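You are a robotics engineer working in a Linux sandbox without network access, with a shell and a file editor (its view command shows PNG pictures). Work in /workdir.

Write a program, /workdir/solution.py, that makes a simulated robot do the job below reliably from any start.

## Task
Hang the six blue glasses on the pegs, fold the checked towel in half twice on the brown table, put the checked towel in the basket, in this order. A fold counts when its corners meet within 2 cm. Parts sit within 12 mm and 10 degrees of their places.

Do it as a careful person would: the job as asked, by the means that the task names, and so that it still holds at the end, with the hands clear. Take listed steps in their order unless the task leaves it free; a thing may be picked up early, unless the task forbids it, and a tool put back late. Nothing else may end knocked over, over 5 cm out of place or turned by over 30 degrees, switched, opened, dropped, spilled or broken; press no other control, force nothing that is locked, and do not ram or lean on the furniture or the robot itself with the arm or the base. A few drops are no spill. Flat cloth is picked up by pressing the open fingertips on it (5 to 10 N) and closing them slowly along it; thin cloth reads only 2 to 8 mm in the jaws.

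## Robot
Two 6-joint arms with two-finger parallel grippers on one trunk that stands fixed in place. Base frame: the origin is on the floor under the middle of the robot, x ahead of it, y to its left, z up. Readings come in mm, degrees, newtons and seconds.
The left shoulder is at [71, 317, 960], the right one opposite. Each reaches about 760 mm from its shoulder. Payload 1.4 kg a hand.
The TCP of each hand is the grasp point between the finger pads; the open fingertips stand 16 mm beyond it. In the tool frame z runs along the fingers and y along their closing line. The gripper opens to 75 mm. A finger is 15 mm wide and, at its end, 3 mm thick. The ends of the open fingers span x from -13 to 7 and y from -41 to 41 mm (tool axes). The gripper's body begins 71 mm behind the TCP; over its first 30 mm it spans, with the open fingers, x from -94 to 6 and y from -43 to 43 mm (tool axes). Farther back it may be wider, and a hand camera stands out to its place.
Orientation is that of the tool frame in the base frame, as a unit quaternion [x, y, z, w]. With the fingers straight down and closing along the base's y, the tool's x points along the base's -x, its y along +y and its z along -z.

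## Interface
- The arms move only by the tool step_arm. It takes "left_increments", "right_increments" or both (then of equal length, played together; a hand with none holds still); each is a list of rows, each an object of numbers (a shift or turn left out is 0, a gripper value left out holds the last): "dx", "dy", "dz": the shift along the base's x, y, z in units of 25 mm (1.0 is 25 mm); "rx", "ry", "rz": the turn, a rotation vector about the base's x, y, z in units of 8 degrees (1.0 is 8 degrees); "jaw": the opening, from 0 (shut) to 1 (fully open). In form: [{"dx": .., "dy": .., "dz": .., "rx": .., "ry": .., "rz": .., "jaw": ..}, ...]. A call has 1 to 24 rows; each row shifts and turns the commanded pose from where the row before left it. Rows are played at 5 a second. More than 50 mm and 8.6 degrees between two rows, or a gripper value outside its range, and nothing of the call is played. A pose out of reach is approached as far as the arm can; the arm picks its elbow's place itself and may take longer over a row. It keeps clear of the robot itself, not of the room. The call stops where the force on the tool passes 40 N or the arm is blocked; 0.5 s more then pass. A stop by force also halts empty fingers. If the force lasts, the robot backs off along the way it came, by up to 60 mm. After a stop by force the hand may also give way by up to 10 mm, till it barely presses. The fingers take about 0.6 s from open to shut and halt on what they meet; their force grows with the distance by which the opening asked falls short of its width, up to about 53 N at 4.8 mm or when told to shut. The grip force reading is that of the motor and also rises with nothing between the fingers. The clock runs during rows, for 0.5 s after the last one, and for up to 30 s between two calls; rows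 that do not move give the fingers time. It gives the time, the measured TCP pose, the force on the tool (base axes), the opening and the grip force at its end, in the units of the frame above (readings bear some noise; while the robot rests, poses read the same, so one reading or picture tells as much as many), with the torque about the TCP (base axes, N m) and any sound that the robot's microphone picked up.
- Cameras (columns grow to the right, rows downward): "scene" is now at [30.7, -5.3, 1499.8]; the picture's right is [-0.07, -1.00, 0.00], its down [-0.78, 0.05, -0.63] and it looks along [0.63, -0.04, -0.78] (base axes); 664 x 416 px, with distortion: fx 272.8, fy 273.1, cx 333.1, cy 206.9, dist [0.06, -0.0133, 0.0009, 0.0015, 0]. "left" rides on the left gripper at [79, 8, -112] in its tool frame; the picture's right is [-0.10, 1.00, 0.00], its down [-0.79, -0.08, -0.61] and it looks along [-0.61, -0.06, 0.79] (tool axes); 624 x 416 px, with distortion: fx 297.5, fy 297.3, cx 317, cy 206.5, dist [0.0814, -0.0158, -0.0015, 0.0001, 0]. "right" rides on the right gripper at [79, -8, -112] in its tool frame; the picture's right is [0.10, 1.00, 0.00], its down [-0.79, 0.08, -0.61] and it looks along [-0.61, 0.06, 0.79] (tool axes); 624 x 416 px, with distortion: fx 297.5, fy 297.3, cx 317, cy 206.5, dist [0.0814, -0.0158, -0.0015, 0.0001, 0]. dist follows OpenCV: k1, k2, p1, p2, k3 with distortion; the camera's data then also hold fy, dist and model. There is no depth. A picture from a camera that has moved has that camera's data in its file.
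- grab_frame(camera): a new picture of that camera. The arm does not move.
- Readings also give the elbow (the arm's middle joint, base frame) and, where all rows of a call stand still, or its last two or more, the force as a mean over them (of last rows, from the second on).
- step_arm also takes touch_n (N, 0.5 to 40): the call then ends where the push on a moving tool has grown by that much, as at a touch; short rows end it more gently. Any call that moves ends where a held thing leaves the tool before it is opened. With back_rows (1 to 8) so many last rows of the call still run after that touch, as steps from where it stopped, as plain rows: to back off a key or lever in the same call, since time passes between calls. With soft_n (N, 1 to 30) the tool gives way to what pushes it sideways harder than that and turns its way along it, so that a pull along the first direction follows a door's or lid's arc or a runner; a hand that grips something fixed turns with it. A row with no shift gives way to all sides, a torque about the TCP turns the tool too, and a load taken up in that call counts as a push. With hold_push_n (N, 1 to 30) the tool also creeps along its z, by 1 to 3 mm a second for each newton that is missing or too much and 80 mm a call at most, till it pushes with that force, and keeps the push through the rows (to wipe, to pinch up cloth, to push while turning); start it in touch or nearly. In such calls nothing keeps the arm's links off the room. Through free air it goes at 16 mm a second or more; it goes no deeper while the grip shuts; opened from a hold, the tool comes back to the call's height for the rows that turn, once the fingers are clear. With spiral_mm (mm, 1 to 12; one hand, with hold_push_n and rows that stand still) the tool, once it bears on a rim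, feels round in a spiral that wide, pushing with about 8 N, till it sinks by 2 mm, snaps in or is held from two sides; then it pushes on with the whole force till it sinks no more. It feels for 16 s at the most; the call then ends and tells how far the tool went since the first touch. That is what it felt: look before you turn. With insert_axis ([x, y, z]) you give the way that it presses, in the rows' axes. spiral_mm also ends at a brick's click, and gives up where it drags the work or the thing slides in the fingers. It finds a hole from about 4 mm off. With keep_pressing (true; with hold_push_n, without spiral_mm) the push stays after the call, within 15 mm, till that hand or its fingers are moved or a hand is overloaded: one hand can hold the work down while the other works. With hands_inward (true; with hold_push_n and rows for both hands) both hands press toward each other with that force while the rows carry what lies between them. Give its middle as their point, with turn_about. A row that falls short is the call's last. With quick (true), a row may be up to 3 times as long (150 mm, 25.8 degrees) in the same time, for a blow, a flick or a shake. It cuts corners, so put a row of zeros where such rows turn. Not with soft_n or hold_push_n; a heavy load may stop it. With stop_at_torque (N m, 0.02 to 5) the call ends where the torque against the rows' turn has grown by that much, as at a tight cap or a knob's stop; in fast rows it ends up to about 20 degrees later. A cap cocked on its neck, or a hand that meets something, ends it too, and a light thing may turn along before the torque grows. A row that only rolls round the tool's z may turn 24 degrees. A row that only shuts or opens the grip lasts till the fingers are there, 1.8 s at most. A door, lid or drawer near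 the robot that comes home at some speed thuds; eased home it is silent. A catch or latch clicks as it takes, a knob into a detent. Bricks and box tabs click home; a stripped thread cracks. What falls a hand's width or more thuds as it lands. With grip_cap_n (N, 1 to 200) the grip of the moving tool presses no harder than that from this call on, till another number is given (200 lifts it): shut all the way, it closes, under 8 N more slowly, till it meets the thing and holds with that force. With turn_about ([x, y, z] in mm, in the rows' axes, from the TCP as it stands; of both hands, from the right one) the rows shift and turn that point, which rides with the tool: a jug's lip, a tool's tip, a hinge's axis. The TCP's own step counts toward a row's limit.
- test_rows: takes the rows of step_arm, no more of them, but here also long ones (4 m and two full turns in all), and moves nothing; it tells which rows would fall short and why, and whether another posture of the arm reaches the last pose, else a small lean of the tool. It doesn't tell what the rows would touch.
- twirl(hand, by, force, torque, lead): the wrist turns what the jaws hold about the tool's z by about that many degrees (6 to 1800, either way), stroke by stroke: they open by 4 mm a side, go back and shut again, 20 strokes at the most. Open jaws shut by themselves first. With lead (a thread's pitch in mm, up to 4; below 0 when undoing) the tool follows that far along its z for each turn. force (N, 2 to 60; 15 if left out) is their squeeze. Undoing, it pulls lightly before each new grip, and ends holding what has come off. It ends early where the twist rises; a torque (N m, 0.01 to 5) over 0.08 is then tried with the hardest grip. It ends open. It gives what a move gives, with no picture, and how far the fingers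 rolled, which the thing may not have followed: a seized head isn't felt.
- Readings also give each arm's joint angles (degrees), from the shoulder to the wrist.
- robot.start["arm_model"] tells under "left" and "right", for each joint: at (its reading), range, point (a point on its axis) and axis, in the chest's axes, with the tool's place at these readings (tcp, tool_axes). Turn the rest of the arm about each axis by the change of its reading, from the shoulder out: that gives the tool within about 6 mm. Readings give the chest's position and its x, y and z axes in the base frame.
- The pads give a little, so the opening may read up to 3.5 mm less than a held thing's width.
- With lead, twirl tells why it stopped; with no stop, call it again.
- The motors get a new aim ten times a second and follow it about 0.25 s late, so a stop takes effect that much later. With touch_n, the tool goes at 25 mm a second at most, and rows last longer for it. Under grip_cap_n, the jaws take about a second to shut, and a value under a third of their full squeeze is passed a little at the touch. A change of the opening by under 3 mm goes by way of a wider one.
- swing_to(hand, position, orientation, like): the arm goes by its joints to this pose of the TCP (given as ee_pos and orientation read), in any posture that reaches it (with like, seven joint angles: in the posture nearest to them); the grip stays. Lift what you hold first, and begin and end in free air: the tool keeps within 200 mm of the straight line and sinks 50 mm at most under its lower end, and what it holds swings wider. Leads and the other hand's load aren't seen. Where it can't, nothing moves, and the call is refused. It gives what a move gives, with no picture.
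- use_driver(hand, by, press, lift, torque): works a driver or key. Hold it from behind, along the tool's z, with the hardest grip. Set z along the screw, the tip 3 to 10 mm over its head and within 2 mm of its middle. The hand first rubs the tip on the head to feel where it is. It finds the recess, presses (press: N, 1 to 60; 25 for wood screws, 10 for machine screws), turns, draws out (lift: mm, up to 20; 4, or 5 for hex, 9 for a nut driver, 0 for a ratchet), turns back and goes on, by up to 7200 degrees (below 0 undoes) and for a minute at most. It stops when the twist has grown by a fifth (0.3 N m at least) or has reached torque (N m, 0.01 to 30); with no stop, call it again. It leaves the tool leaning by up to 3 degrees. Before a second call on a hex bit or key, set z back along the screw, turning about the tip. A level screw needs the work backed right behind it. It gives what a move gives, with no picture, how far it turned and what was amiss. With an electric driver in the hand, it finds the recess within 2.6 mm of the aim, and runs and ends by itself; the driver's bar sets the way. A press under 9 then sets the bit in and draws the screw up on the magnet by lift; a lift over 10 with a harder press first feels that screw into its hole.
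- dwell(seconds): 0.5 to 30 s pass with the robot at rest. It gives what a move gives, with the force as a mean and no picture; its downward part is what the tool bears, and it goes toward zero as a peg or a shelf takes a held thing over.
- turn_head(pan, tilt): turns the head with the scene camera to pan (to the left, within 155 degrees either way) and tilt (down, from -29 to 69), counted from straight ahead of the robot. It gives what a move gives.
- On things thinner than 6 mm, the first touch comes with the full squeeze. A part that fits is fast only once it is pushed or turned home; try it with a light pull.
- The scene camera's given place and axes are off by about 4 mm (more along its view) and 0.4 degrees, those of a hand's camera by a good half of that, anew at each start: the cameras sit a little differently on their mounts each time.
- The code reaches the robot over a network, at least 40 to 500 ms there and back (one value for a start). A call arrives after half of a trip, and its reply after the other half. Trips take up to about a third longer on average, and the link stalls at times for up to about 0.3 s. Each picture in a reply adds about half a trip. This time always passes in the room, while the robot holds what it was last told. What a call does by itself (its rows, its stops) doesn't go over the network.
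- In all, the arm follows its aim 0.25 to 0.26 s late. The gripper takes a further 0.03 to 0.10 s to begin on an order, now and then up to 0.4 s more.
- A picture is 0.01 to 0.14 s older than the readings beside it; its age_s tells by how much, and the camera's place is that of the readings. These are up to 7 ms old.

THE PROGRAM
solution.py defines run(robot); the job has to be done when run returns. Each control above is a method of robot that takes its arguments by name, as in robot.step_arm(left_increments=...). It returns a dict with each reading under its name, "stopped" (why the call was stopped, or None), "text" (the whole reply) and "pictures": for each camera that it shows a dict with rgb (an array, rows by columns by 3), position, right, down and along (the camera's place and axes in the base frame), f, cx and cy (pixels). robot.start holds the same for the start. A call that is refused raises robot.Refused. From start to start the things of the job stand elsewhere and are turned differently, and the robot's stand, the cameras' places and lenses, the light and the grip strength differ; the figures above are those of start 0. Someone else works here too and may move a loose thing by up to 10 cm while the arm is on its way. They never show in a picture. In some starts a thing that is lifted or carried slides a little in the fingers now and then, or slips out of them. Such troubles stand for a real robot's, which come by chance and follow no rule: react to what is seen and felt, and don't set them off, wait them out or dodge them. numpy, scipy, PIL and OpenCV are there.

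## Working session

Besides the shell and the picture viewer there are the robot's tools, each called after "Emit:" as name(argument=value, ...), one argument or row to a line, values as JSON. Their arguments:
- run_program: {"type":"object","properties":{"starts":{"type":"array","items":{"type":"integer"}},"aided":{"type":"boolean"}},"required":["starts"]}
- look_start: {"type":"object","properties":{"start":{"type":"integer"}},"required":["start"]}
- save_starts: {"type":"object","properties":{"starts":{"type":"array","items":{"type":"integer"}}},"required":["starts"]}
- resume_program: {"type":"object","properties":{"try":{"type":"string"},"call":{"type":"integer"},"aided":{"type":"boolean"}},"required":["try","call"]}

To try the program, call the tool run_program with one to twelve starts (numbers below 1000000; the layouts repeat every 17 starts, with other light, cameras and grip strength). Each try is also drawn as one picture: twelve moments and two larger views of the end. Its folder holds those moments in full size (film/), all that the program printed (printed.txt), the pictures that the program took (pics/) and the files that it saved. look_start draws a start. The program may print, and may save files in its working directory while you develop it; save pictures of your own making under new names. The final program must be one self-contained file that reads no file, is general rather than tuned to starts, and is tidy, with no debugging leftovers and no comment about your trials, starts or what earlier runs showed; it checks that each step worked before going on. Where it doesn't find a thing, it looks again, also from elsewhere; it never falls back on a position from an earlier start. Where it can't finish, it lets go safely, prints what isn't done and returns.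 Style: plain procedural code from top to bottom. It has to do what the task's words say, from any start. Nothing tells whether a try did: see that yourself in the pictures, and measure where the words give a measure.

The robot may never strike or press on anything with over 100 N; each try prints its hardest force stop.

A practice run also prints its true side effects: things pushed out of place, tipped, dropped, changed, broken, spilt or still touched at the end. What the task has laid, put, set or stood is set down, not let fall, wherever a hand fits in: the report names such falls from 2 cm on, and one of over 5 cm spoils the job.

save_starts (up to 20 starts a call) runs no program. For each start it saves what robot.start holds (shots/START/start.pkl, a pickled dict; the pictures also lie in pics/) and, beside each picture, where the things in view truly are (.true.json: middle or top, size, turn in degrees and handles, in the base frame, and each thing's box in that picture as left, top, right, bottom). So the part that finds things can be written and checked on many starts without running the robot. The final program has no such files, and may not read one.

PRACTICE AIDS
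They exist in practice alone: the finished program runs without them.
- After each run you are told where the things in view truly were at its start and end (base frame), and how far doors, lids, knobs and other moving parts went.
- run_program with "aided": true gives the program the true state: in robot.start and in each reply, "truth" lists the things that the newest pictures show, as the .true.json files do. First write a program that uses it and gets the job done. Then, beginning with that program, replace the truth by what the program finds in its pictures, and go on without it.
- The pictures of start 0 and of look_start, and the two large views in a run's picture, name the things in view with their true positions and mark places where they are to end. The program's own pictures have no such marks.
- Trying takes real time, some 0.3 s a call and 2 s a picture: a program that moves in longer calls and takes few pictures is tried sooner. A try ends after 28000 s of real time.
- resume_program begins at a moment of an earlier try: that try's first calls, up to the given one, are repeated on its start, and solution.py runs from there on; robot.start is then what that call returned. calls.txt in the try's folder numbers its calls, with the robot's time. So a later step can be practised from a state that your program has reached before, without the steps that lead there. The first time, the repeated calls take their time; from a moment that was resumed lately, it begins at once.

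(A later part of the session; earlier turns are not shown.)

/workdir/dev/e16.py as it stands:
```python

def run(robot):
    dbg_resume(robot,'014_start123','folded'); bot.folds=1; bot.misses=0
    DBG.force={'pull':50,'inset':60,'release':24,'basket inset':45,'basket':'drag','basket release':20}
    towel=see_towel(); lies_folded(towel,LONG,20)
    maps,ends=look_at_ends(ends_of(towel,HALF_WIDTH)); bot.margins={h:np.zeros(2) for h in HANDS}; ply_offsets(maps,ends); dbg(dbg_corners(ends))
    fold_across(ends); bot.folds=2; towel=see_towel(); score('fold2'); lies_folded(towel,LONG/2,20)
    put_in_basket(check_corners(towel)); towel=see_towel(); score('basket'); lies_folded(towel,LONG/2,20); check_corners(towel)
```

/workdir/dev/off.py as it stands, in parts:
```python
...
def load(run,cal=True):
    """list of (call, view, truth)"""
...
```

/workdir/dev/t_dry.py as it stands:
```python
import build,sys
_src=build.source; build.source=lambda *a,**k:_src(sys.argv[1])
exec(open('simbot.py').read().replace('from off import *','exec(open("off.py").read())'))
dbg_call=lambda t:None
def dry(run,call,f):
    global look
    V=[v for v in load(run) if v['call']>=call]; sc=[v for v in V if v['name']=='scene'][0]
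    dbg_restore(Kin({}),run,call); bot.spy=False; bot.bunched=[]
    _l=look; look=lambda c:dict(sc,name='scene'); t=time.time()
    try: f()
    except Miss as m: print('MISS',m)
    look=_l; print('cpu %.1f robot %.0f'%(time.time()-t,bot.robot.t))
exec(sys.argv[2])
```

```bash
cd /workdir/dev; cat parts/p6_fold* parts/p7_basket* parts/p9_run* parts/z_dbg*
```

```text
# ---------------------------------------------------------------- folding the towel

HEM_DEPTH = 17.0                # how far inside a hem the fingers pinch
HALF_WIDTH = 139.0              # of an evenly folded towel
SCOOP_OUTSIDE = 9.0             # how far outside an edge the gathering finger comes down


def open_ends(towel):
    """The ends of the towel if it lies open, with clean near corners; else None."""
    frame = frame_of(towel)
    dbg("frame", frame.long, frame.short, "area", frame.area, "filled", frame.filled, heading(frame.across))  #DBG
    if frame.area < 0.7 or abs(frame.long - LONG - 5) > 25 or frame.across[0] < 0.9:
        return None
    try:
        ends = ends_of(towel, 195)
    except Miss:
        return None
    length = dist(ends["left"].corner, ends["right"].corner)
    dbg("open?", length, [(round(end.ear, 1), round(end.stray, 1), round(end.inward @ end.out, 2)) for end in ends.values()])  #DBG
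    return ends if all(end.clean for end in ends.values()) and -12 < length - LONG < 20 else None


def lies_folded(towel, length, slack):
    """Whether the towel's outline is that of a folded one of this length."""
    frame = frame_of(towel)
    dbg("folded?", frame.long, frame.short, frame.filled)  #DBG
    return abs(frame.long - length - 4) < slack and -15 < frame.short - HALF_WIDTH - 4 < slack and frame.filled > 0.78


def on_end(end, out, inward):
    return end.corner + end.out * out + end.inward * inward


def roomiest_ways(hand, point, closing, opening):
    """The ways to put the fingers down at point that close most nearly along the given line."""
    for askew in (0, 15, 30):
        ways = pinch_ways(hand, point, closing, opening, askew)
        if ways:
            return ways
    raise Miss("there is no room for the hand")


def both_poses(spots, closing, opening):
    ways = {hand: roomiest_ways(hand, spots[hand], closing, opening) for hand in HANDS}
    poses = next(pairs_of_poses(spots, ways), None)
    if not poses:
        raise Miss("there is no room for both hands")
    return poses


def look_at_ends(ends, depth=HALF_WIDTH):
    """Bring the cameras straight over the ends of the towel. Gives their maps, and the ends as they see them."""
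    move_through({hand: leaned(hand, at(on_end(end, 42, 8), TABLE + 155), tool(heading(end.out), 0))
                  for hand, end in ends.items()}, step=44, rest=2, jaws={hand: FULL_JAW for hand in ends})
    maps = {hand: towel_map(look(hand), end.corner, 280, 1.0, THICK[bot.folds]) for hand, end in ends.items()}
    return maps, {hand: end_near(maps[hand], end, depth) for hand, end in ends.items()}


def margins(towel, end):
    """How far the stripes lie from the near edge and from the end of the outline."""
    return np.array([stripe(towel, end.corner, end.out, end.inward), stripe(towel, end.corner, end.inward, end.out)])


def fold_lengthwise(ends):
    """Lift the open towel by the middles of its ends, and lay it down doubled with the near half on top."""
    opening = dbg_pick("fold1 opening", 30, 40)  #DBG
    maps, ends = look_at_ends(ends, 195)
    dbg_top()  #DBG
    bot.margins = {hand: margins(maps[hand], end) for hand, end in ends.items()}
    dbg("margins", bot.margins, "corners", dbg_corners(ends))  #DBG
    spots = {hand: on_end(end, SHORT / 2 - 4, HEM_DEPTH) for hand, end in ends.items()}
    poses = both_poses(spots, ends["left"].out + ends["right"].out, opening)
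    for hand, towel in hover_over(poses, opening, 230).items():
        end = ends[hand]
        corner = crossing(edge_line(towel, on_end(end, 0, 70), -end.out, 55), (end.corner, end.out))
        dbg("again", hand, corner - end.corner)  #DBG
        poses[hand] = finger_pose(spots[hand] + corner - end.corner, TABLE, poses[hand][1])
    pinch(poses)
    span, drop = max(dist(*spots.values()), LONG - 2 * HEM_DEPTH) - 4, (SHORT - opening) / 2
    axes = {hand: turn([0, 0, bot.site.yaw - heading(end.out)]) @ poses[hand][1] for hand, end in ends.items()}

    def carry(*places, **options):
        move_through(*[abreast(out, height, span, axes) for out, height in places], **options)

    move_through(lifted(aims(HANDS), 50), abreast(SHORT / 2, drop + 45, span, axes), step=20, rest=1)
    carry((170, drop + 15), (130, 0.55 * drop), (10, 0.55 * drop), (-10, drop + 30), (-30, drop + 15), step=20, rest=2)
    carry((70, 0.62 * drop), (150, 32), (170, 12), step=14, rest=2)
    let_go(HANDS, 30)


def ply_offsets(maps, ends):
    """At each end, how far the top ply's corner lies from the lower one's: outward from the robot, and to the left."""
    offsets, insets = {}, {}
    for hand, end in ends.items():
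        spine = edge_line(maps[hand], on_end(end, HALF_WIDTH, 45), end.out, 35)
        far = crossing(spine, (end.corner, end.out))
        top = wrap(bot.margins[hand][0] + stripe(maps[hand], far, -end.out, end.inward) - HALF_WIDTH, CHECK)
        insets[hand] = wrap(margins(maps[hand], end) - bot.margins[hand], CHECK)
        wider = dist(far, end.corner) - HALF_WIDTH
        offsets[hand] = -2 * min(top + CHECK * np.array([-1, 0, 1]), key=lambda longer: abs(abs(longer) - wider))
        dbg("ply", hand, "top", top, "wider", wider, "insets", insets[hand], "ear", end.ear, "stray", end.stray)  #DBG
    return {hand: np.array([offsets[hand], insets["right"][1] - insets["left"][1]]) for hand in HANDS}


def true_up(ends):
    """Slide the top ply of the doubled towel till its corners lie on the lower ones. Gives the ends, or None."""
    for tries in range(4):
        maps, ends = look_at_ends(ends)
        offsets = ply_offsets(maps, ends)
        offsets = dbg_offsets(offsets, ends)  #DBG
        worst = max(np.linalg.norm(offset) for offset in offsets.values())
        if worst > 50 or max(end.ear for end in ends.values()) > 25:
            return None
        if worst < 7 + 2.5 * tries:
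            return ends
        spots, shifts = {}, {}
        for hand, end in ends.items():
            out, left = offsets[hand]
            spots[hand] = on_end(end, 26 + out if out > -4 else 80, 30)
            shifts[hand] = -out * end.out + left * SIDES[hand] * end.inward * 0.7
        press = dbg_pick("nudge", 5, 8)  #DBG
        poses = both_poses(spots, ends["left"].inward, 0)
        come_over(poses, {hand: 0 for hand in HANDS})
        bear_down(poses, press)
        slide_jaws(shifts, 0, press)
        move_through(lifted(aims(HANDS), 36), step=18)
    return None


def scoop(hand, end, inset, opening):
    """Take all plies of an end: one finger pins them, the other gathers them up from outside.

    Gives the tool's axes and the end as it lay."""
    depth = opening / 2 - SCOOP_OUTSIDE
    R = roomiest_ways(hand, on_end(end, inset, depth), end.inward, opening)[0][1]
    towel = hover_over({hand: finger_pose(on_end(end, min(inset, 35), depth), TABLE, R)}, opening, 230)[hand]
    end = end_near(towel, end, HALF_WIDTH)
    dbg("scoop", hand, "az", heading(R[:, 1]) - 90, "tilt", np.degrees(np.arccos(min(1, -R[2, 2]))), dbg_corners({hand: end}))  #DBG
    inward = unit(R[:2, 1]) * np.sign(R[:2, 1] @ end.inward)
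    roll, press = dbg_pick("roll", 2, 4, 6), dbg_pick("press", 9, 15)
    pose = finger_pose(on_end(end, inset, depth), TABLE, turn(np.cross(at(inward, 0), UP) * roll) @ R)
    pinch({hand: pose}, {hand: inward * opening / 2}, press)
    look(hand)  #DBG
    if width(hand) > 5.5:
        lay_end_down(hand, on_end(end, inset, opening - SCOOP_OUTSIDE), -inward, 14, R)
        raise Miss("the plies jammed in the fingers")
    return R, end


def carried(hand, point, height, R):
    return leaned(hand, *finger_pose(point, TABLE + height, R))


def lay_end_down(hand, point, outward, height, R, sweep=50):
    """Let go of an end that stands up between the fingers, and sweep it down flat."""
    go(hand, carried(hand, point, height + 14, R), step=12, rest=2)
    settle([hand], within=3, tries=1)
    go(hand, carried(hand, point, height, R), step=6, rest=1)
    dbg("lay", point, outward, height); look(hand)  #DBG
    set_jaws({hand: 22}, rows=4)
    look(hand)  #DBG
    go(hand, carried(hand, point + outward * sweep, height, R), step=6, rest=1)
    withdraw([hand])


def fold_across(ends):
    """Take the left end of the doubled towel, draw the towel clear of the basket, and lay that end on the right one."""
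    opening, inset = dbg_pick("fold2 opening", 44, 52), dbg_pick("inset", 45, 65)
    height = dbg_pick("release", 16, 24)  #DBG
    park(["right"])
    R, source = scoop("left", ends["left"], inset, opening)
    hold = opening - SCOOP_OUTSIDE
    start, target = on_end(source, inset, hold), ends["right"]
    gap = np.linalg.norm(rim(bot.basket, BASKET, 0)[:, :2] - on_end(target, inset, 0), axis=1).min()
    pull = np.clip(max(90 - gap, -130 - target.corner[1]), 15, 130)
    while pull > 15 and finger_room(carried("left", start - source.inward * pull, 50, R), 0) < 12:
        pull -= 10
    pull = DBG.force.get("pull", pull)  #DBG
    start = start - source.inward * pull
    dbg("pull", pull, "gap", gap)  #DBG
    go("left", carried("left", start, 45, R), step=10, rest=1)
    target.corner = target.corner + target.inward * (pull + 5)
    target = look_at_ends({"right": target})[1]["right"]
    dbg("target", dbg_corners({"right": target}))  #DBG
    park(["right"])
    R = turn([0, 0, heading(target.out) - heading(source.out)]) @ R
    goal = on_end(target, inset, hold + 12)
    go("left", *[carried("left", start + (goal - start) * share, height, R)
                 for share, height in ((0.22, 75), (0.5, 125), (0.8, 85))], step=15)
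    lay_end_down("left", goal, -target.inward, height, R)


# ---------------------------------------------------------------- putting the towel in the basket

FLOOR = 4.0                     # of the basket, above the table


def check_corners(towel):
    """Look at the open end of the towel from close by."""
    maps, ends = look_at_ends({"right": ends_of(towel, HALF_WIDTH)["right"]})
    end = ends["right"]
    far = crossing(edge_line(maps["right"], on_end(end, HALF_WIDTH, 45), end.out, 35), (end.corner, end.out))
    dbg("PAD width", dist(far, end.corner), "margins", margins(maps["right"], end), "ear", end.ear, "stray", end.stray, dbg_corners(ends))  #DBG
    dbg_side_look(end)  #DBG
    return end


def in_basket(towel):
    inside = (frame_of(towel).corners - bot.basket[:2]) @ np.c_[toward(bot.basket[2]), toward(bot.basket[2] + 90)]
    return bool((np.abs(inside) < np.add(BASKET[:2], 5)).all())


def put_in_basket(end):
    """Take the folded towel by its open end, so that the corners stay together, and lay it in the basket."""
    opening, inset, how = 52.0, dbg_pick("basket inset", 40, 60), dbg_pick("basket", "drag", "drag", "hang")
    R, end = scoop("right", end, inset, opening)
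    hold = opening - SCOOP_OUTSIDE
    start, tail = on_end(end, inset, hold), LONG / 2 - hold
    if how == "hang":
        go("right", carried("right", start + end.inward * 20, 85, R), carried("right", start + end.inward * 60, tail + 85, R), step=18, rest=1)
    else:
        go("right", carried("right", start - end.inward * 25, 60, R), step=14, rest=1)
    bot.basket = find_basket(look("scene"))
    way, out = toward(bot.basket[2] - 90), toward(bot.basket[2])
    R = turn([0, 0, heading(-way) - heading(end.inward)]) @ R
    wall = bot.basket[:2] - way * 126 + out * (inset - HALF_WIDTH / 2)
    goal = wall + way * (tail + 22)
    if how == "hang":
        route = ((40, tail + 85), (35, tail + 25), (0.5 * tail + 20, 0.72 * tail))
    else:
        route = ((-35, 85), (40, 85), (110, 55))
    go("right", *[carried("right", wall + way * along, height, R) for along, height in route], step=16)
    look("right")  #DBG
    lay_end_down("right", goal, way, FLOOR + dbg_pick("basket release", 16, 24), R, 42)


# ---------------------------------------------------------------- the job

STEPS = 60                      # of work on the towel, at the most


def spread_step(towel):
    """Bring the towel nearer to lying open: stroke its hem, or lift it and lay it out anew."""
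    stroked, bot.stroked = bot.stroked, True
    if stroked or not smooth_hem(towel):
        bot.rounds += 1
        spread_once(towel, by_one=bot.rounds % 6 == 0)
        bot.stroked = False


def towel_step():
    """Look at the towel, and take the step that its state asks for. Tells whether all is done."""
    towel = see_towel()
    score(f"state{bot.folds}")  #DBG
    if bot.folds == 0:
        ends = bot.misses < 3 and open_ends(towel)
        if ends:
            fold_lengthwise(ends)
            bot.folds, bot.rounds = 1, 0
        else:
            spread_step(towel)
    elif bot.folds == 1:
        ends = bot.misses < 3 and lies_folded(towel, LONG, 45) and true_up(ends_of(towel, HALF_WIDTH))
        if ends:
            dbg_mark(f"strip{DBG.calls}")  #DBG
            fold_across(ends)
        bot.folds = 2 if ends else 0
    else:
        end = bot.misses < 3 and lies_folded(towel, LONG / 2, 45) and check_corners(towel)
        if end and in_basket(towel):
            return True
        if end:
            put_in_basket(end)
        else:
            bot.folds = 0
    return False


def fold_and_stow():
    bot.folds, bot.misses, bot.rounds, bot.stroked = 0, 0, 0, True
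    bot.bunched, bot.dice = [], np.random.default_rng(0)
    bot.dice = np.random.default_rng(int(abs(bot.arm["left"].errors.sum()) * 1e6))  #DBG
    make_room()
    for _ in range(STEPS):
        if dbg_late(): raise Trouble("late")  #DBG
        try:
            if towel_step():
                dbg("DONE", bot.now["clock"]); bot.folds = 0; continue  #DBG
                return
            bot.misses = 0
        except Miss as miss:
            dbg("MISS", miss)  #DBG
            bot.misses += 1
            recover()
        except Exception: dbg_crash(); bot.misses += 1; recover()  #DBG
    raise Trouble("the towel does not lie neatly folded in the basket")


def run(robot):
    connect(robot)
    left_to_do = ["hanging the glasses", "folding the towel and putting it in the basket"]
    try:
        survey()
        hang_glasses()
        left_to_do.pop(0)
        park()
        dbg_mark("glasses")  #DBG
        fold_and_stow()
        park()
    except (Trouble, Miss, robot.Refused) as trouble:
        dbg("TROUBLE", repr(trouble))  #DBG
        print(f"Not done: {'; '.join(left_to_do)} ({trouble}).")

# ---- development only
import time, pickle
np.set_printoptions(precision=1, suppress=True, linewidth=200)
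DBG=SimpleNamespace(log=[],t0=time.time(),calls=0,file=None,truth={},echo=False,pics=0)
def dbg(*a):
    s=' '.join(str(np.round(x,2) if isinstance(x,float) else x) for x in a)
    if DBG.echo: print(s)
    if DBG.file: DBG.file.write(s+'\n'); DBG.file.flush()
def dbg_call(targets):
    r=bot.now
    extra=[l[:150] for l in r['text'].split('\n') if 'reach' in l or 'sound' in l or 'heard' in l or 'thud' in l or 'clear' in l]
    s=f"   [{DBG.calls}] t={r['clock']} real={time.time()-DBG.t0:.0f} {r['stopped'] or ''} {' '.join(extra)}"
    for h in targets:
        p,R=where(h); a=bot.arm[h]
        s+=f" {h[0]}:{p} off{p-a.aim[0]} rot{turn_between(a.aim[1],R)} held{a.sent+DROOP-joints(h)} F{r[h+'_contact_force']} w{r[h+'_width']}/{r[h+'_finger_force']}"
    dbg(s)
def truth(name): return DBG.truth.get(name)
def dbg_save(name,img): cv2.imwrite(f'dbg_{DBG.calls:03d}_{name}.png',img)
class Proxy:
    def __init__(s,r):
        s.r=r; s.start=r.start; s.Refused=r.Refused; s.keep('start',{},r.start)
    def keep(s,name,kw,r):
        gl=[t for t in r.get('truth') or [] if t['name']=='blue glass']
        for t in r.get('truth') or []: DBG.truth[t['name']]=t
        if gl: DBG.truth['glasses']=gl
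        rec={k:v for k,v in r.items() if k not in('pictures','text')}
        rec['pictures']={c:dict(p,rgb=cv2.imencode('.png',p['rgb'])[1]) for c,p in (r.get('pictures') or {}).items()}
        cal={h:(a.errors.copy(),a.side.copy(),a.sent.copy(),a.goal.copy()) for h,a in bot.arm.items()} if hasattr(bot,'arm') else None
        DBG.log.append(dict(call=DBG.calls,name=name,kw=kw,r=rec,cal=cal,head=getattr(bot,'head_error',None)))
    def __getattr__(s,name):
        def f(**kw):
            r=getattr(s.r,name)(**kw); DBG.calls+=1; s.keep(name,kw,r)
            if name=='grab_frame':
                t=[t for t in r.get('truth') or [] if t['name']=='checked towel']
                dbg(f"   [{DBG.calls}] look {kw['camera']}",*([np.array(t[0]['own_corners']).astype(int).tolist(),t[0]['lies_open'],t[0]['top_z']] if t else []))
            return r
        return f
def dbg_mark(name,**extra):
    keep={k:v for k,v in vars(bot).items() if k not in('robot','views','first_scene')}
    pickle.dump((DBG.calls,keep,DBG.truth,extra),open(f'mark_{name}.pkl','wb')); dbg('MARK',name,'call',DBG.calls)
def dbg_resume(robot,run,name):
    DBG.calls,keep,DBG.truth,extra=pickle.load(open(f'/workdir/runs/{run}/mark_{name}.pkl','rb'))
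    vars(bot).update(keep); bot.robot=robot; return extra
def dbg_restore(robot,run,call):
    dbg_resume(robot,run,'glasses'); DBG.calls=call
    e=[e for e in pickle.load(open(f'/workdir/runs/{run}/log.pkl','rb')) if e['call']<=call]
    bot.now=[x['r'] for x in e if 'clock' in x['r']][-1]
    for h,a in bot.arm.items():
        a.errors,a.side,a.sent,a.goal=e[-1]['cal'][h]; a.aim=forward(h,a.goal)[:2]; a.push=np.zeros(3)
_run=run
def run(robot):
    DBG.file=open('log.txt','w'); DBG.t0=time.time()
    try: _run(Proxy(robot))
    except Exception as e:
        import traceback; dbg('CRASH',traceback.format_exc()); print('CRASH',repr(e)[:100])
    finally:
        dbg('END real',time.time()-DBG.t0); pickle.dump(DBG.log,open('log.pkl','wb'))
DBG.force={}
def dbg_pick(name,*options):
    x=DBG.force.get(name,options[bot.dice.integers(len(options))]); dbg('VARIANT',name,x); return x
def true_corners():
    t=truth('checked towel'); return np.array(t['own_corners']) if t else None
def dbg_corners(ends):
    c=true_corners()
    if c is None: return ''
    out={}
    for h,e in ends.items():
        d=(c[:,:2]-e.corner)@np.c_[e.out,e.inward]; out[h]=[np.round(x).astype(int).tolist() for x in d if np.linalg.norm(x)<60]
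    return out
def dbg_top():
    c=true_corners()
    if c is not None: bot.top_ply=list(np.argsort(c[:,0])[:2])
def dbg_offsets(seen,ends):
    c=true_corners()
    if c is None or not hasattr(bot,'top_ply'): dbg('OFFSETS',seen); return seen
    top=sorted(c[bot.top_ply,:2],key=lambda p:-p[1]); low=sorted(np.delete(c,bot.top_ply,0)[:,:2],key=lambda p:-p[1])
    true={h:(a-b)@np.c_[ends[h].out,-SIDES[h]*ends[h].inward] for h,a,b in zip(HANDS,top,low)}
    dbg('OFFSETS',seen,'true',true); return true if DBG.cheat else seen
DBG.cheat=True; DBG.limit=3900
def dbg_late(): return time.time()-DBG.t0>DBG.limit
def dbg_side_look(end):
    h='right'
    if dist(end.corner,bot.basket[:2])>170:
        go(h,leaned(h,at(on_end(end,35,8),TABLE+75),tool(heading(end.out),0)),step=30,rest=2); look(h)
def score(label):
    c=true_corners()
    if c is None: return dbg('SCORE',label,'t',bot.now['clock'])
    t=truth('checked towel'); pairs=list(itertools.combinations(c,2))
    dbg('SCORE',label,'t',bot.now['clock'],'xy',round(max(dist(a[:2],b[:2]) for a,b in pairs)),'xyz',round(max(dist(a,b) for a,b in pairs)),'rel',(c-[*c[:,:2].mean(0).round(),750]).astype(int).tolist(),'open',t['lies_open'],'top',t['top_z'])
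def dbg_crash():
    import traceback; dbg('CRASH',traceback.format_exc())
```

```bash
cd /workdir/dev; cat parts/p3_glass*
```

```text
# ---------------------------------------------------------------- seeing the glasses and the stand

GLASS = ((28.4, 0.0), (25.45, 47.5), (22.5, 95.0))      # radius at each height, rim down
PEG = ((21.7, 0.0), (15.0, 64.0), (11.0, 69.0))
PLATE = TABLE + 6
RING = np.array([at(toward(angle), 0) for angle in range(0, 360, 15)])


def solid(foot, profile, axes=np.eye(3)):
    return foot + np.vstack([RING * radius + UP * height for radius, height in profile]) @ axes.T


def on_stand(stand, points):
    """Points given in the axes of the stand (x, y, turn), in the base frame."""
    return at(stand, PLATE) + np.array(points, float) @ turn([0, 0, stand[2]]).T


def pegs(stand):
    return on_stand(stand, list(itertools.product((-36.25, 36.25), (-72, 0, 72), [0])))


def stand_solids(stand):
    plate = on_stand(stand, list(itertools.product((-69.5, 69.5), np.linspace(-110, 110, 4), (-6, 0))))
    return [plate] + [solid(peg, PEG) for peg in pegs(stand)]


def paint(view, solids):
    """The pixels that these convex solids cover."""
    mask = np.zeros(view["u"].shape, np.uint8)
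    for points in solids:
        X = (points - view["place"]) @ view["axes"].T
        points = points[np.hypot(X[:, 0], X[:, 1]) < 1.8 * X[:, 2]]
        if len(points) > 5:
            hull = cv2.convexHull(project(view, points).astype(np.float32))[:, 0]
            out = hull - hull.mean(0)
            hull -= 0.5 * out / (np.linalg.norm(out, axis=1)[:, None] + 1e-6)
            cv2.fillConvexPoly(mask, np.round(hull * 16).astype(np.int32), 1, shift=4)
    return mask


def evidence(view):
    """For each pixel, from -1 to 1, whether it shows a blue glass and whether the red stand."""
    u, v, free = view["u"], view["v"], ~robot_mask(view)
    blue = np.clip((v - u - 0.12) / 0.2, -1, 1)
    blue = np.where(view["light"][..., 2] > 0.25, blue, np.minimum(blue, -0.3))
    red = np.clip(np.minimum(u - 0.55, u + v - 0.28) / 0.12, -1, 1)
    return (blue * free).astype(np.float32), (red * (free & ~grown(blue > 0, 2))).astype(np.float32)


def fit(view, layer, solids_of, guess, spread):
    """The values near guess whose solids best cover the layer, and their share of agreement."""
    guess, spread = np.array(guess, float), np.array(spread, float)
    size = np.sqrt(paint(view, solids_of(guess)).sum() + 100.0)

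    def cost(x):
        mask = paint(view, solids_of(guess + x * spread))
        return 0.3 * x @ x - cv2.mean(layer, mask)[0] * cv2.countNonZero(mask) / size

    x = np.zeros(len(guess))
    for step in (0.8, -0.3):
        simplex = x + np.vstack([0 * x, step * np.eye(len(x))])
        x = minimize(cost, x, method="Nelder-Mead",
                     options=dict(initial_simplex=simplex, xatol=0.03, fatol=0.05, maxfev=120)).x
    under = layer[paint(view, solids_of(guess + x * spread)) > 0]
    return guess + x * spread, float(under.sum() / (np.abs(under).sum() + 0.15 * len(under) + 20))


def fit_glass(view, blue, guess, others, spread=10):
    """Foot of the glass near guess, and how well it agrees with the picture."""
    layer = np.where(paint(view, [solid(foot, GLASS) for foot in others]) > 0, np.minimum(blue, 0), blue)
    xy, share = fit(view, layer, lambda xy: [solid(at(xy, guess[2]), GLASS)], guess[:2], (spread, spread))
    return at(xy, guess[2]), share


def find_stand(view, red):
    grid = plan_grid((550, 300), 400, 4.0)
    cover = cv2.blur(from_above(view, red, grid, PLATE), (55, 35))
    xy = grid[np.unravel_index(cover.argmax(), cover.shape)]
    guesses = [np.r_[xy, angle] for angle in (0, 60, -60)] + bot.stands[-1:]
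    fits = [fit(view, red, stand_solids, guess, (25, 25, 15)) for guess in guesses]
    return max(fits, key=lambda found: red[paint(view, stand_solids(found[0])) > 0].sum())


def find_glasses(view, blue, known):
    """Feet of all glasses that stand in view, beginning with the known ones."""
    grid, glasses = plan_grid((550, 250), 450, 3.0), list(known)
    while len(glasses) < 6:
        layer = np.where(paint(view, [solid(foot, GLASS) for foot in glasses]) > 0, np.minimum(blue, 0), blue)
        score = sum(cv2.filter2D(from_above(view, layer, grid, TABLE + 4 + height), -1,
                                 disc(radius / 3) / disc(radius / 3).sum()) for radius, height in GLASS)
        for foot in glasses:
            score[np.linalg.norm(grid - foot[:2], axis=2) < 45] = -1
        if score.max() < 0.5:
            break
        glasses.append(at(grid[np.unravel_index(score.argmax(), score.shape)], TABLE + 4))
        for i in 2 * list(range(len(glasses) - 1, len(known) - 1, -1)):
            if dist(glasses[i], glasses[-1]) < 140:
                glasses[i] = fit_glass(view, blue, glasses[i], glasses[:i] + glasses[i + 1:], 20)[0]
    return glasses


def glass_scene(view):
    """The loose glasses and the numbers of the pegs that bear one."""
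    blue, red = evidence(view)
    stand, share = find_stand(view, red)
    if share < 0.3:
        raise Miss("the stand is not to be seen")
    if not bot.stands or np.abs(stand - bot.stands[-1]).max() > 5:
        bot.stands.append(stand)
        bot.stand = None
    places = pegs(stand)
    taken = []
    for i, peg in enumerate(places):
        tops = project(view, solid(peg, ((16, 95), (8, 95), (12, 60)))).round().astype(int)
        under = blue[np.clip(tops[:, 1], 0, len(blue) - 1), np.clip(tops[:, 0], 0, blue.shape[1] - 1)]
        if (under > 0).mean() > 0.85:
            taken.append(i)
    loose = find_glasses(view, blue, places[taken])[len(taken):]
    dbg("scene: stand", stand, share, "taken", taken, "loose", np.array(loose).tolist() and np.array(loose)[:, :2].round().tolist())  #DBG
    return loose, taken


# ---------------------------------------------------------------- hanging the glasses

HOLD = np.array([-8.0, 0.0, -26.0])     # from the fingertips to where a glass's axis is gripped
TAPER = 0.124                           # of a glass's width, for each mm of its height
GRIP_HEIGHT = 77.0                      # above the rim
CARRY = 868.0                           # height of a carried rim: above all other glasses
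JAW_AT_TRAY, JAW_AT_STAND = 69.0, 61.0


def glass_pose(foot, R):
    return foot + UP * GRIP_HEIGHT - R @ HOLD, R


def hand_gap(pose, opening, posts):
    """The gap between a hand and upright posts (x, y, radius, top)."""
    balls = [(x, side * (opening + thick) / 2, z, thick / 2) for side in (-1, 1) for x in (-14, -2)
             for z, thick in ((0, 3), (-15, 8), (-30, 14), (-50, 23))]
    balls += [(x, y, -100, 16) for x in (-85, -45, -10) for y in (-45, 0, 45)]
    balls = np.array(balls + [(40, 0, -150, 22), (*CAMERA, 26), (0, 0, -150, 45)], float)
    centres, posts = pose[0] + balls[:, :3] @ pose[1].T, np.array(list(posts) + [(0, 0, 2000, TABLE - 20)])
    beside = np.linalg.norm(centres[:, None, :2] - posts[:, :2], axis=2) - posts[:, 2]
    above = centres[:, 2:] - posts[:, 3]
    gaps = np.where((beside > 0) & (above > 0), np.hypot(beside, above), np.maximum(beside, above))
    return (gaps - balls[:, 3:]).min()


def best_axes(foot, tilt, opening, posts):
    """The roomiest way to hold a glass at foot with this tilt: its merit and the tool's axes."""
    ways = []
    for yaw in (0, -10, 10, -20, 20, -32, 32, -45, 45, -60, 60):
        R = tool(bearing("left", foot) + yaw, tilt)
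        ways.append((min(hand_gap(glass_pose(foot, R), opening, posts), 16) - abs(yaw) / 12, R))
    for merit, R in sorted(ways, key=lambda way: -way[0]):
        if all(reaches("left", glass_pose(at(foot, z), R)) for z in (CARRY, foot[2])):
            return merit, R
    return -100.0, None


def plan_carry(loose, taken):
    """Which glass goes on which peg next, and the tool's axes at either end."""
    places, plans = pegs(bot.stand), []
    outer = np.sign(bearing("left", bot.stand))
    peg = max(set(range(6)) - set(taken), key=lambda i: 4 * places[i][0] + outer * places[i][1])

    def posts(glass):
        return ([(*foot[:2], 25, foot[2] + 95) for foot in loose + list(places[taken]) if foot is not glass]
                + [(*places[i][:2], 17, PLATE + 69) for i in range(6) if i != peg])

    tilts = [tilt for tilt in range(5, 66, 5) if best_axes(places[peg], tilt, JAW_AT_STAND, [])[1] is not None]
    for tilt, glass in itertools.product(tilts[:5], loose):
        room, pick = best_axes(glass, tilt, JAW_AT_TRAY, posts(glass))
        more_room, put = best_axes(places[peg], tilt, JAW_AT_STAND, posts(glass))
        if pick is not None and put is not None:
            merit = min(room, more_room) + (room + more_room) / 4 - abs(tilt - 10) / 5 - glass[0] / 30 + outer * glass[1] / 60
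            plans.append((merit, glass, peg, pick, put))
            if merit >= max(plan[0] for plan in plans): best = (room, more_room, tilt, peg, glass)  #DBG
    if not plans:
        raise Trouble("a glass or its peg is out of reach")
    dbg("plan", *best)  #DBG
    return max(plans, key=lambda plan: plan[0])[1:]


def measure_stand():
    """The stand's place as the left hand's own camera sees it."""
    seen, found = bot.stands[-1], []
    azimuth = bearing("left", seen)
    for back, height, tilt in ((135, 905, 28), (75, 895, 38)):
        go("left", leaned("left", at(seen[:2] - back * toward(azimuth), height), tool(azimuth, tilt)),
           jaw=FULL_JAW, step=44, rest=2)
        view = look("left")
        x, share = fit(view, evidence(view)[1], lambda x: [points + UP * x[3] for points in stand_solids(x)],
                       np.r_[seen, 0], (8, 8, 1.5, 3))
        dbg("stand", x - np.r_[seen, 0], share)  #DBG
        found += [x[:3]] if share > 0.3 else []
    if not found:
        raise Miss("the stand is not where it was")
    return np.mean(found, axis=0)


def glass_slide():
    """How far the held glass has slid down; the fingers close along its taper as it does."""
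    if width("left") < 40:
        raise Miss("the glass slipped out of the fingers")
    slid = max(bot.grip - width("left"), 0) / TAPER
    bot.held, bot.grip = bot.held - UP @ where("left")[1] * slid, width("left")
    return slid


def pick_glass(glass, R, others):
    """Look at the glass from close by, grip it and lift it. Gives the place it stood at."""
    outward = at(toward(heading(R[:, 1]) - 90), 0)
    go("left", leaned("left", at(glass, 915) - 25 * outward, tool(heading(outward), 12)),
       jaw=JAW_AT_TRAY, step=44, rest=2)
    view = look("left")
    blue = evidence(view)[0]
    others = [fit_glass(view, blue, foot, [glass] + others[:i] + others[i + 1:], 5)[0]
              if dist(foot, glass) < 140 else foot for i, foot in enumerate(others)]
    foot, share = fit_glass(view, blue, glass, others)
    dbg("glass", glass, foot - glass, share)  #DBG
    if share < 0.6 or dist(foot, glass) > 18:
        raise Miss("the glass is not where it was")
    pose = glass_pose(foot, R)
    go("left", raised(pose, 70), raised(pose, 45), step=25)
    go("left", pose, step=14, rest=2)
    if lag("left")[2] > 10:
        raise Miss("the fingers met something beside the glass")
    settle(["left"], within=7, tries=1)
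    set_jaws({"left": 0}, rows=5)
    if not 43 < width("left") < 58:
        raise Miss("the glass is not in the fingers")
    tip, axes = where("left")
    bot.held, bot.grip = (foot - tip) @ axes, width("left")
    go("left", raised(pose, 25), step=10)
    go("left", raised(pose, CARRY - foot[2] + 4), step=25)
    return foot


def see_held_glass(view, blue, R, others):
    """Where the held glass's foot is, in the tool frame; the glass stood upright at the axes R."""
    tip, axes = where("left")
    seen_through = [(0.98 * radius, height) for radius, height in GLASS]

    def placed(x):
        upright, pitch, across = axes @ R.T, turn(axes[:, 1] * x[3]), axes[:, 1]
        shift = np.cross(across, upright[:, 2]) * x[0] + across * x[1] + upright[:, 2] * x[2]
        return tip + axes @ HOLD + pitch @ axes @ (bot.held - HOLD) + shift, pitch @ upright

    layer = np.where(paint(view, [solid(foot, GLASS) for foot in others]) > 0, np.minimum(blue, 0), blue)
    x, share = fit(view, layer, lambda x: [solid(placed(x)[0], seen_through, placed(x)[1])],
                   np.zeros(4), (4, 2, 5, 4))
    dbg("held", x, share)  #DBG
    return (placed(x)[0] - tip) @ axes


def lower_glass(place, R):
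    """Set the held glass down at a place and leave it. Tells whether it got all the way down."""
    def pose(height):
        return at(place, height) - R @ bot.held, R

    go("left", pose(CARRY), pose(PLATE + 86), step=18, rest=2)
    settle(["left"], within=6, tries=1)
    for height in (PLATE + 45, place[2] - 3):
        go("left", pose(height), step=12, rest=2)
        if lag("left")[2] > 14:
            go("left", pose(CARRY), step=18)
            return False
    set_jaws({"left": JAW_AT_STAND}, rows=4)
    go("left", pose(place[2] + 30), step=12)
    go("left", pose(place[2] + 85), step=25)
    return True


def put_glass(peg, R, others):
    """Check the grip and the stand from close by, and let the held glass down over a peg."""
    outward, place = at(toward(heading(R[:, 1]) - 90), 0), pegs(bot.stand)[peg]
    ahead = at(place, CARRY + 4) - 50 * outward - R @ bot.held, R
    go("left", *[leaned("left", *raised(pose, 24)) for pose in (bot.arm["left"].aim, ahead)], ahead, step=28, rest=2)
    glass_slide()
    view = look("left")
    blue, red = evidence(view)
    bot.held = see_held_glass(view, blue, R, others)
    under = red[paint(view, stand_solids(bot.stand)) > 0]
    dbg("stand agrees", under.sum() / (np.abs(under).sum() + 1500))  #DBG
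    return under.sum() > -0.25 * (np.abs(under).sum() + 1500) and lower_glass(place, R)


def hang_one_glass():
    """Hang the next glass. Tells whether all of them hang already."""
    park(["left"])
    loose, taken = glass_scene(look("scene"))
    if len(taken) == 6:
        return True
    if not loose:
        raise Miss("a glass is missing")
    if bot.stand is None:
        bot.stand = measure_stand()
    if bot.tray is None:
        bot.tray = np.r_[np.mean(loose, axis=0)[:2], 0]
    glass, peg, pick, put = plan_carry(loose, taken)
    others = [foot for foot in loose if foot is not glass] + list(pegs(bot.stand)[taken])
    foot = pick_glass(glass, pick, others)
    if glass_slide() > 14 or not put_glass(peg, put, others):
        dbg("PUT BACK")  #DBG
        bot.stand = None
        lower_glass(foot, pick)
    return False


def hang_glasses():
    bot.stands, bot.tray = [], None
    for _ in range(16):
        try:
            if hang_one_glass():
                return
        except Miss as miss:
            dbg("MISS", miss)  #DBG
            set_jaws({"left": JAW_AT_TRAY})
    raise Trouble("not all glasses hang on their pegs")
```

```bash
cd /workdir/dev; cat simbot.py t_d2.py offl.py off.py; python3 - <<'E'
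import pickle,glob
f=sorted(glob.glob('/workdir/runs/025_*'))[0]
L=pickle.load(open(f+'/log.pkl','rb'))
for e in L[300:312]:
    t=[t for t in e['r'].get('truth') or [] if t['name']=='checked towel']
    print(e['call'],e['name'],list(e['r']['pictures']),t and t[0]['own_corners'])
print(t)
E
```

```text
"""a kinematic stand-in for the robot: catches exceptions and unreachable poses offline"""
from off import *
import off
class Kin:
    Refused=RuntimeError
    def __init__(s,pics): s.pics=pics; s.w={h:75. for h in HANDS}; s.t=0; s.grip=3.
    def step_arm(s,**kw):
        r=dict(bot.now,stopped=None,text='')
        for h in HANDS:
            rows=kw.get(h+'_increments')
            if rows is None: continue
            for row in rows:
                assert np.linalg.norm([row[k] for k in('dx','dy','dz')])*25<=50 and np.linalg.norm([row[k] for k in('rx','ry','rz')])*8<=8.6,row
                if 'jaw' in row: assert 0<=row['jaw']<=1; s.w[h]=max(row['jaw']*75,s.grip)
            a=bot.arm[h]; q=np.zeros(7); q[a.used]=a.sent+DROOP-FRICTION*a.side; r[h+'_joint angles']=q; r[h+'_width']=s.w[h]; n=len(rows)
        s.t+=0.2*n+0.5; r['clock']=round(s.t,1)
        c=clearance({h:bot.arm[h].aim for h in HANDS})
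        if c<5: print('CLEARANCE',c,[bot.arm[h].aim[0] for h in HANDS])
        return r
    def grab_frame(s,camera): return dict(pictures={camera:s.pics[camera]})
# dry run with perfect fake perception
import sys
sys.argv=['','e16.py','pass']
exec(open('t_dry.py').read())
def fake():
    global hover_over,end_near,find_basket,towel_map,edge_line
    edge_line=lambda t,p,o,*a:(p,np.array([o[1],-o[0]]),0)
    towel_map=lambda *a:None
    hover_over=lambda poses,opening=40,half=0:(come_over(poses,{h:opening for h in poses},rest=2),{h:None for h in poses})[1]
    end_near=lambda t,g,d:SimpleNamespace(**vars(g)); find_basket=lambda v:bot.basket
def ends_at(out,half):
    return {h:SimpleNamespace(corner=on_site(out,SIDES[h]*half),inward=-SIDES[h]*bot.site.left,out=bot.site.out,clean=True) for h in HANDS}
def go_all():
    global margins
    bot.folds=0; bot.tray=LAY[L]['tray']; park(); make_room(); park(); fake(); margins=lambda *a:np.zeros(2)
    fold_lengthwise(ends_at(0,188)); park(); e=look_at_ends(ends_at(70,188))[1]; fold_across(e); park()
    e=ends_at(70,130)['right']; e=look_at_ends({'right':e})[1]['right']; put_in_basket(e); park()
real=(hover_over,end_near,find_basket)
seen=set(); LAY=pickle.load(open('lay.pkl','rb'))
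for d in sorted(glob.glob('/workdir/runs/01[0-4]_start*'),reverse=True):
    run=os.path.basename(d); L=int(run[9:])%17
    if L in seen or not os.path.exists(d+'/mark_glasses.pkl'): continue
    seen.add(L); hover_over,end_near,find_basket=real
    c=pickle.load(open(d+'/mark_glasses.pkl','rb'))[0]; print('== layout',L,run)
    dbg=lambda *a:print('  ',*[np.round(x,1) if isinstance(x,float) else x for x in a]) if a[0] in('SHORT','pull','scoop','site','PUSH TRAY') else None
    try: dry(run,c,go_all)
    except Exception as e: print('EXC',repr(e))
from off import *
DBG.echo=False
D=pickle.load(open('/tmp/off1.pkl','rb'))
def setup(d,folds):
    bot.arm,bot.stands,bot.tray,bot.edge,bot.folds=d['arm'],d['stands'],d['tray'],d['edge'],folds
    return {k:dict(d[k],**{f:d[k][f].astype(np.float32) for f in ('u','v','light')}) for k in ('left','right','scene')}
def corners(d): return np.array(d['left']['truth']['checked towel']['own_corners'])
top=None
for d in D:
    c=corners(d)
    if d['kind']=='margins' or (d['kind'].startswith('MISS') and np.ptp(c[:,0])>150): top=list(np.argsort(c[:,0])[:2]); d['open']=True
    else: d['open']=False
    d['top']=top
"""offline: load the current code and the logs"""
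import build,sys,pickle,glob,os
from mont import mont
exec(compile(build.source(),'sol','exec'))
DBG.echo=True
class Fake:
    def __init__(s,start): s.start=start
    def grab_frame(s,camera): return dict(pictures={camera:s.pic})
def fake_look(now,cam,pic):
    bot.now=now; bot.robot.pic=pic; return look(cam)
def load(run,cal=True):
    """list of (call, view, truth)"""
    L=pickle.load(open(f'/workdir/runs/{run}/log.pkl','rb'))
    st=L[0]['r']
    if 'arm_model' not in st: st=pickle.load(open('/workdir/shots/3/start.pkl','rb'))
    connect(Fake(st)); now=st; out=[]
    for e in L:
        if 'clock' in e['r']: now=e['r']
        if e['name']=='grab_frame':
            if e['cal']:
                for h in HANDS: bot.arm[h].errors,bot.arm[h].side=e['cal'][h][:2]
                bot.head_error=e['head']
            for cam,p in e['r']['pictures'].items():
                v=fake_look(now,cam,dict(p,rgb=cv2.imdecode(p['rgb'],1))); v['call']=e['call']; v['truth']={t['name']:t for t in e['r'].get('truth') or []}; v['all']=e['r'].get('truth') or []; v['now']=now
                out.append(v)
    return out
def bgr(v): return cv2.cvtColor(v['rgb'],cv2.COLOR_RGB2BGR).copy()
300 grab_frame ['right'] [[343.0, 265.0, 751.0], [357.0, -96.0, 764.0], [548.0, -82.0, 753.0], [568.0, 260.0, 768.0]]
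301 step_arm [] [[343.0, 265.0, 751.0], [357.0, -96.0, 764.0], [548.0, -82.0, 753.0], [568.0, 260.0, 768.0]]
302 step_arm [] [[343.0, 265.0, 751.0], [357.0, -96.0, 764.0], [548.0, -82.0, 753.0], [568.0, 260.0, 768.0]]
303 step_arm [] [[343.0, 265.0, 751.0], [357.0, -96.0, 764.0], [548.0, -82.0, 753.0], [568.0, 260.0, 768.0]]
304 grab_frame ['scene'] [[343.0, 265.0, 751.0], [357.0, -96.0, 764.0], [548.0, -82.0, 753.0], [568.0, 260.0, 768.0]]
305 step_arm [] [[343.0, 265.0, 751.0], [357.0, -96.0, 764.0], [548.0, -82.0, 753.0], [568.0, 260.0, 768.0]]
306 step_arm [] [[343.0, 265.0, 751.0], [357.0, -96.0, 764.0], [548.0, -82.0, 753.0], [568.0, 260.0, 768.0]]
307 step_arm [] [[343.0, 265.0, 751.0], [357.0, -96.0, 764.0], [548.0, -82.0, 753.0], [568.0, 260.0, 768.0]]
308 step_arm [] [[341.0, 265.0, 751.0], [358.0, -96.0, 764.0], [548.0, -82.0, 753.0], [568.0, 260.0, 768.0]]
309 step_arm [] [[341.0, 265.0, 751.0], [358.0, -96.0, 764.0], [548.0, -82.0, 753.0], [568.0, 260.0, 768.0]]
310 step_arm [] [[336.0, 262.0, 751.0], [358.0, -105.0, 762.0], [549.0, -84.0, 753.0], [568.0, 260.0, 768.0]]
311 step_arm [] [[336.0, 262.0, 751.0], [357.0, -104.0, 762.0], [549.0, -84.0, 752.0], [568.0, 260.0, 768.0]]
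[{'name': 'checked towel', 'centre': [472.0, 77.0, 752.0], 'corners': [[569.0, -97.0, 751.0], [582.0, 264.0, 754.0], [336.0, 262.0, 751.0], [366.0, -113.0, 757.0]], 'top_z': 773.0, 'own_corners': [[336.0, 262.0, 751.0], [357.0, -104.0, 762.0], [549.0, -84.0, 752.0], [568.0, 260.0, 768.0]], 'lies_open': 0.85}]
```

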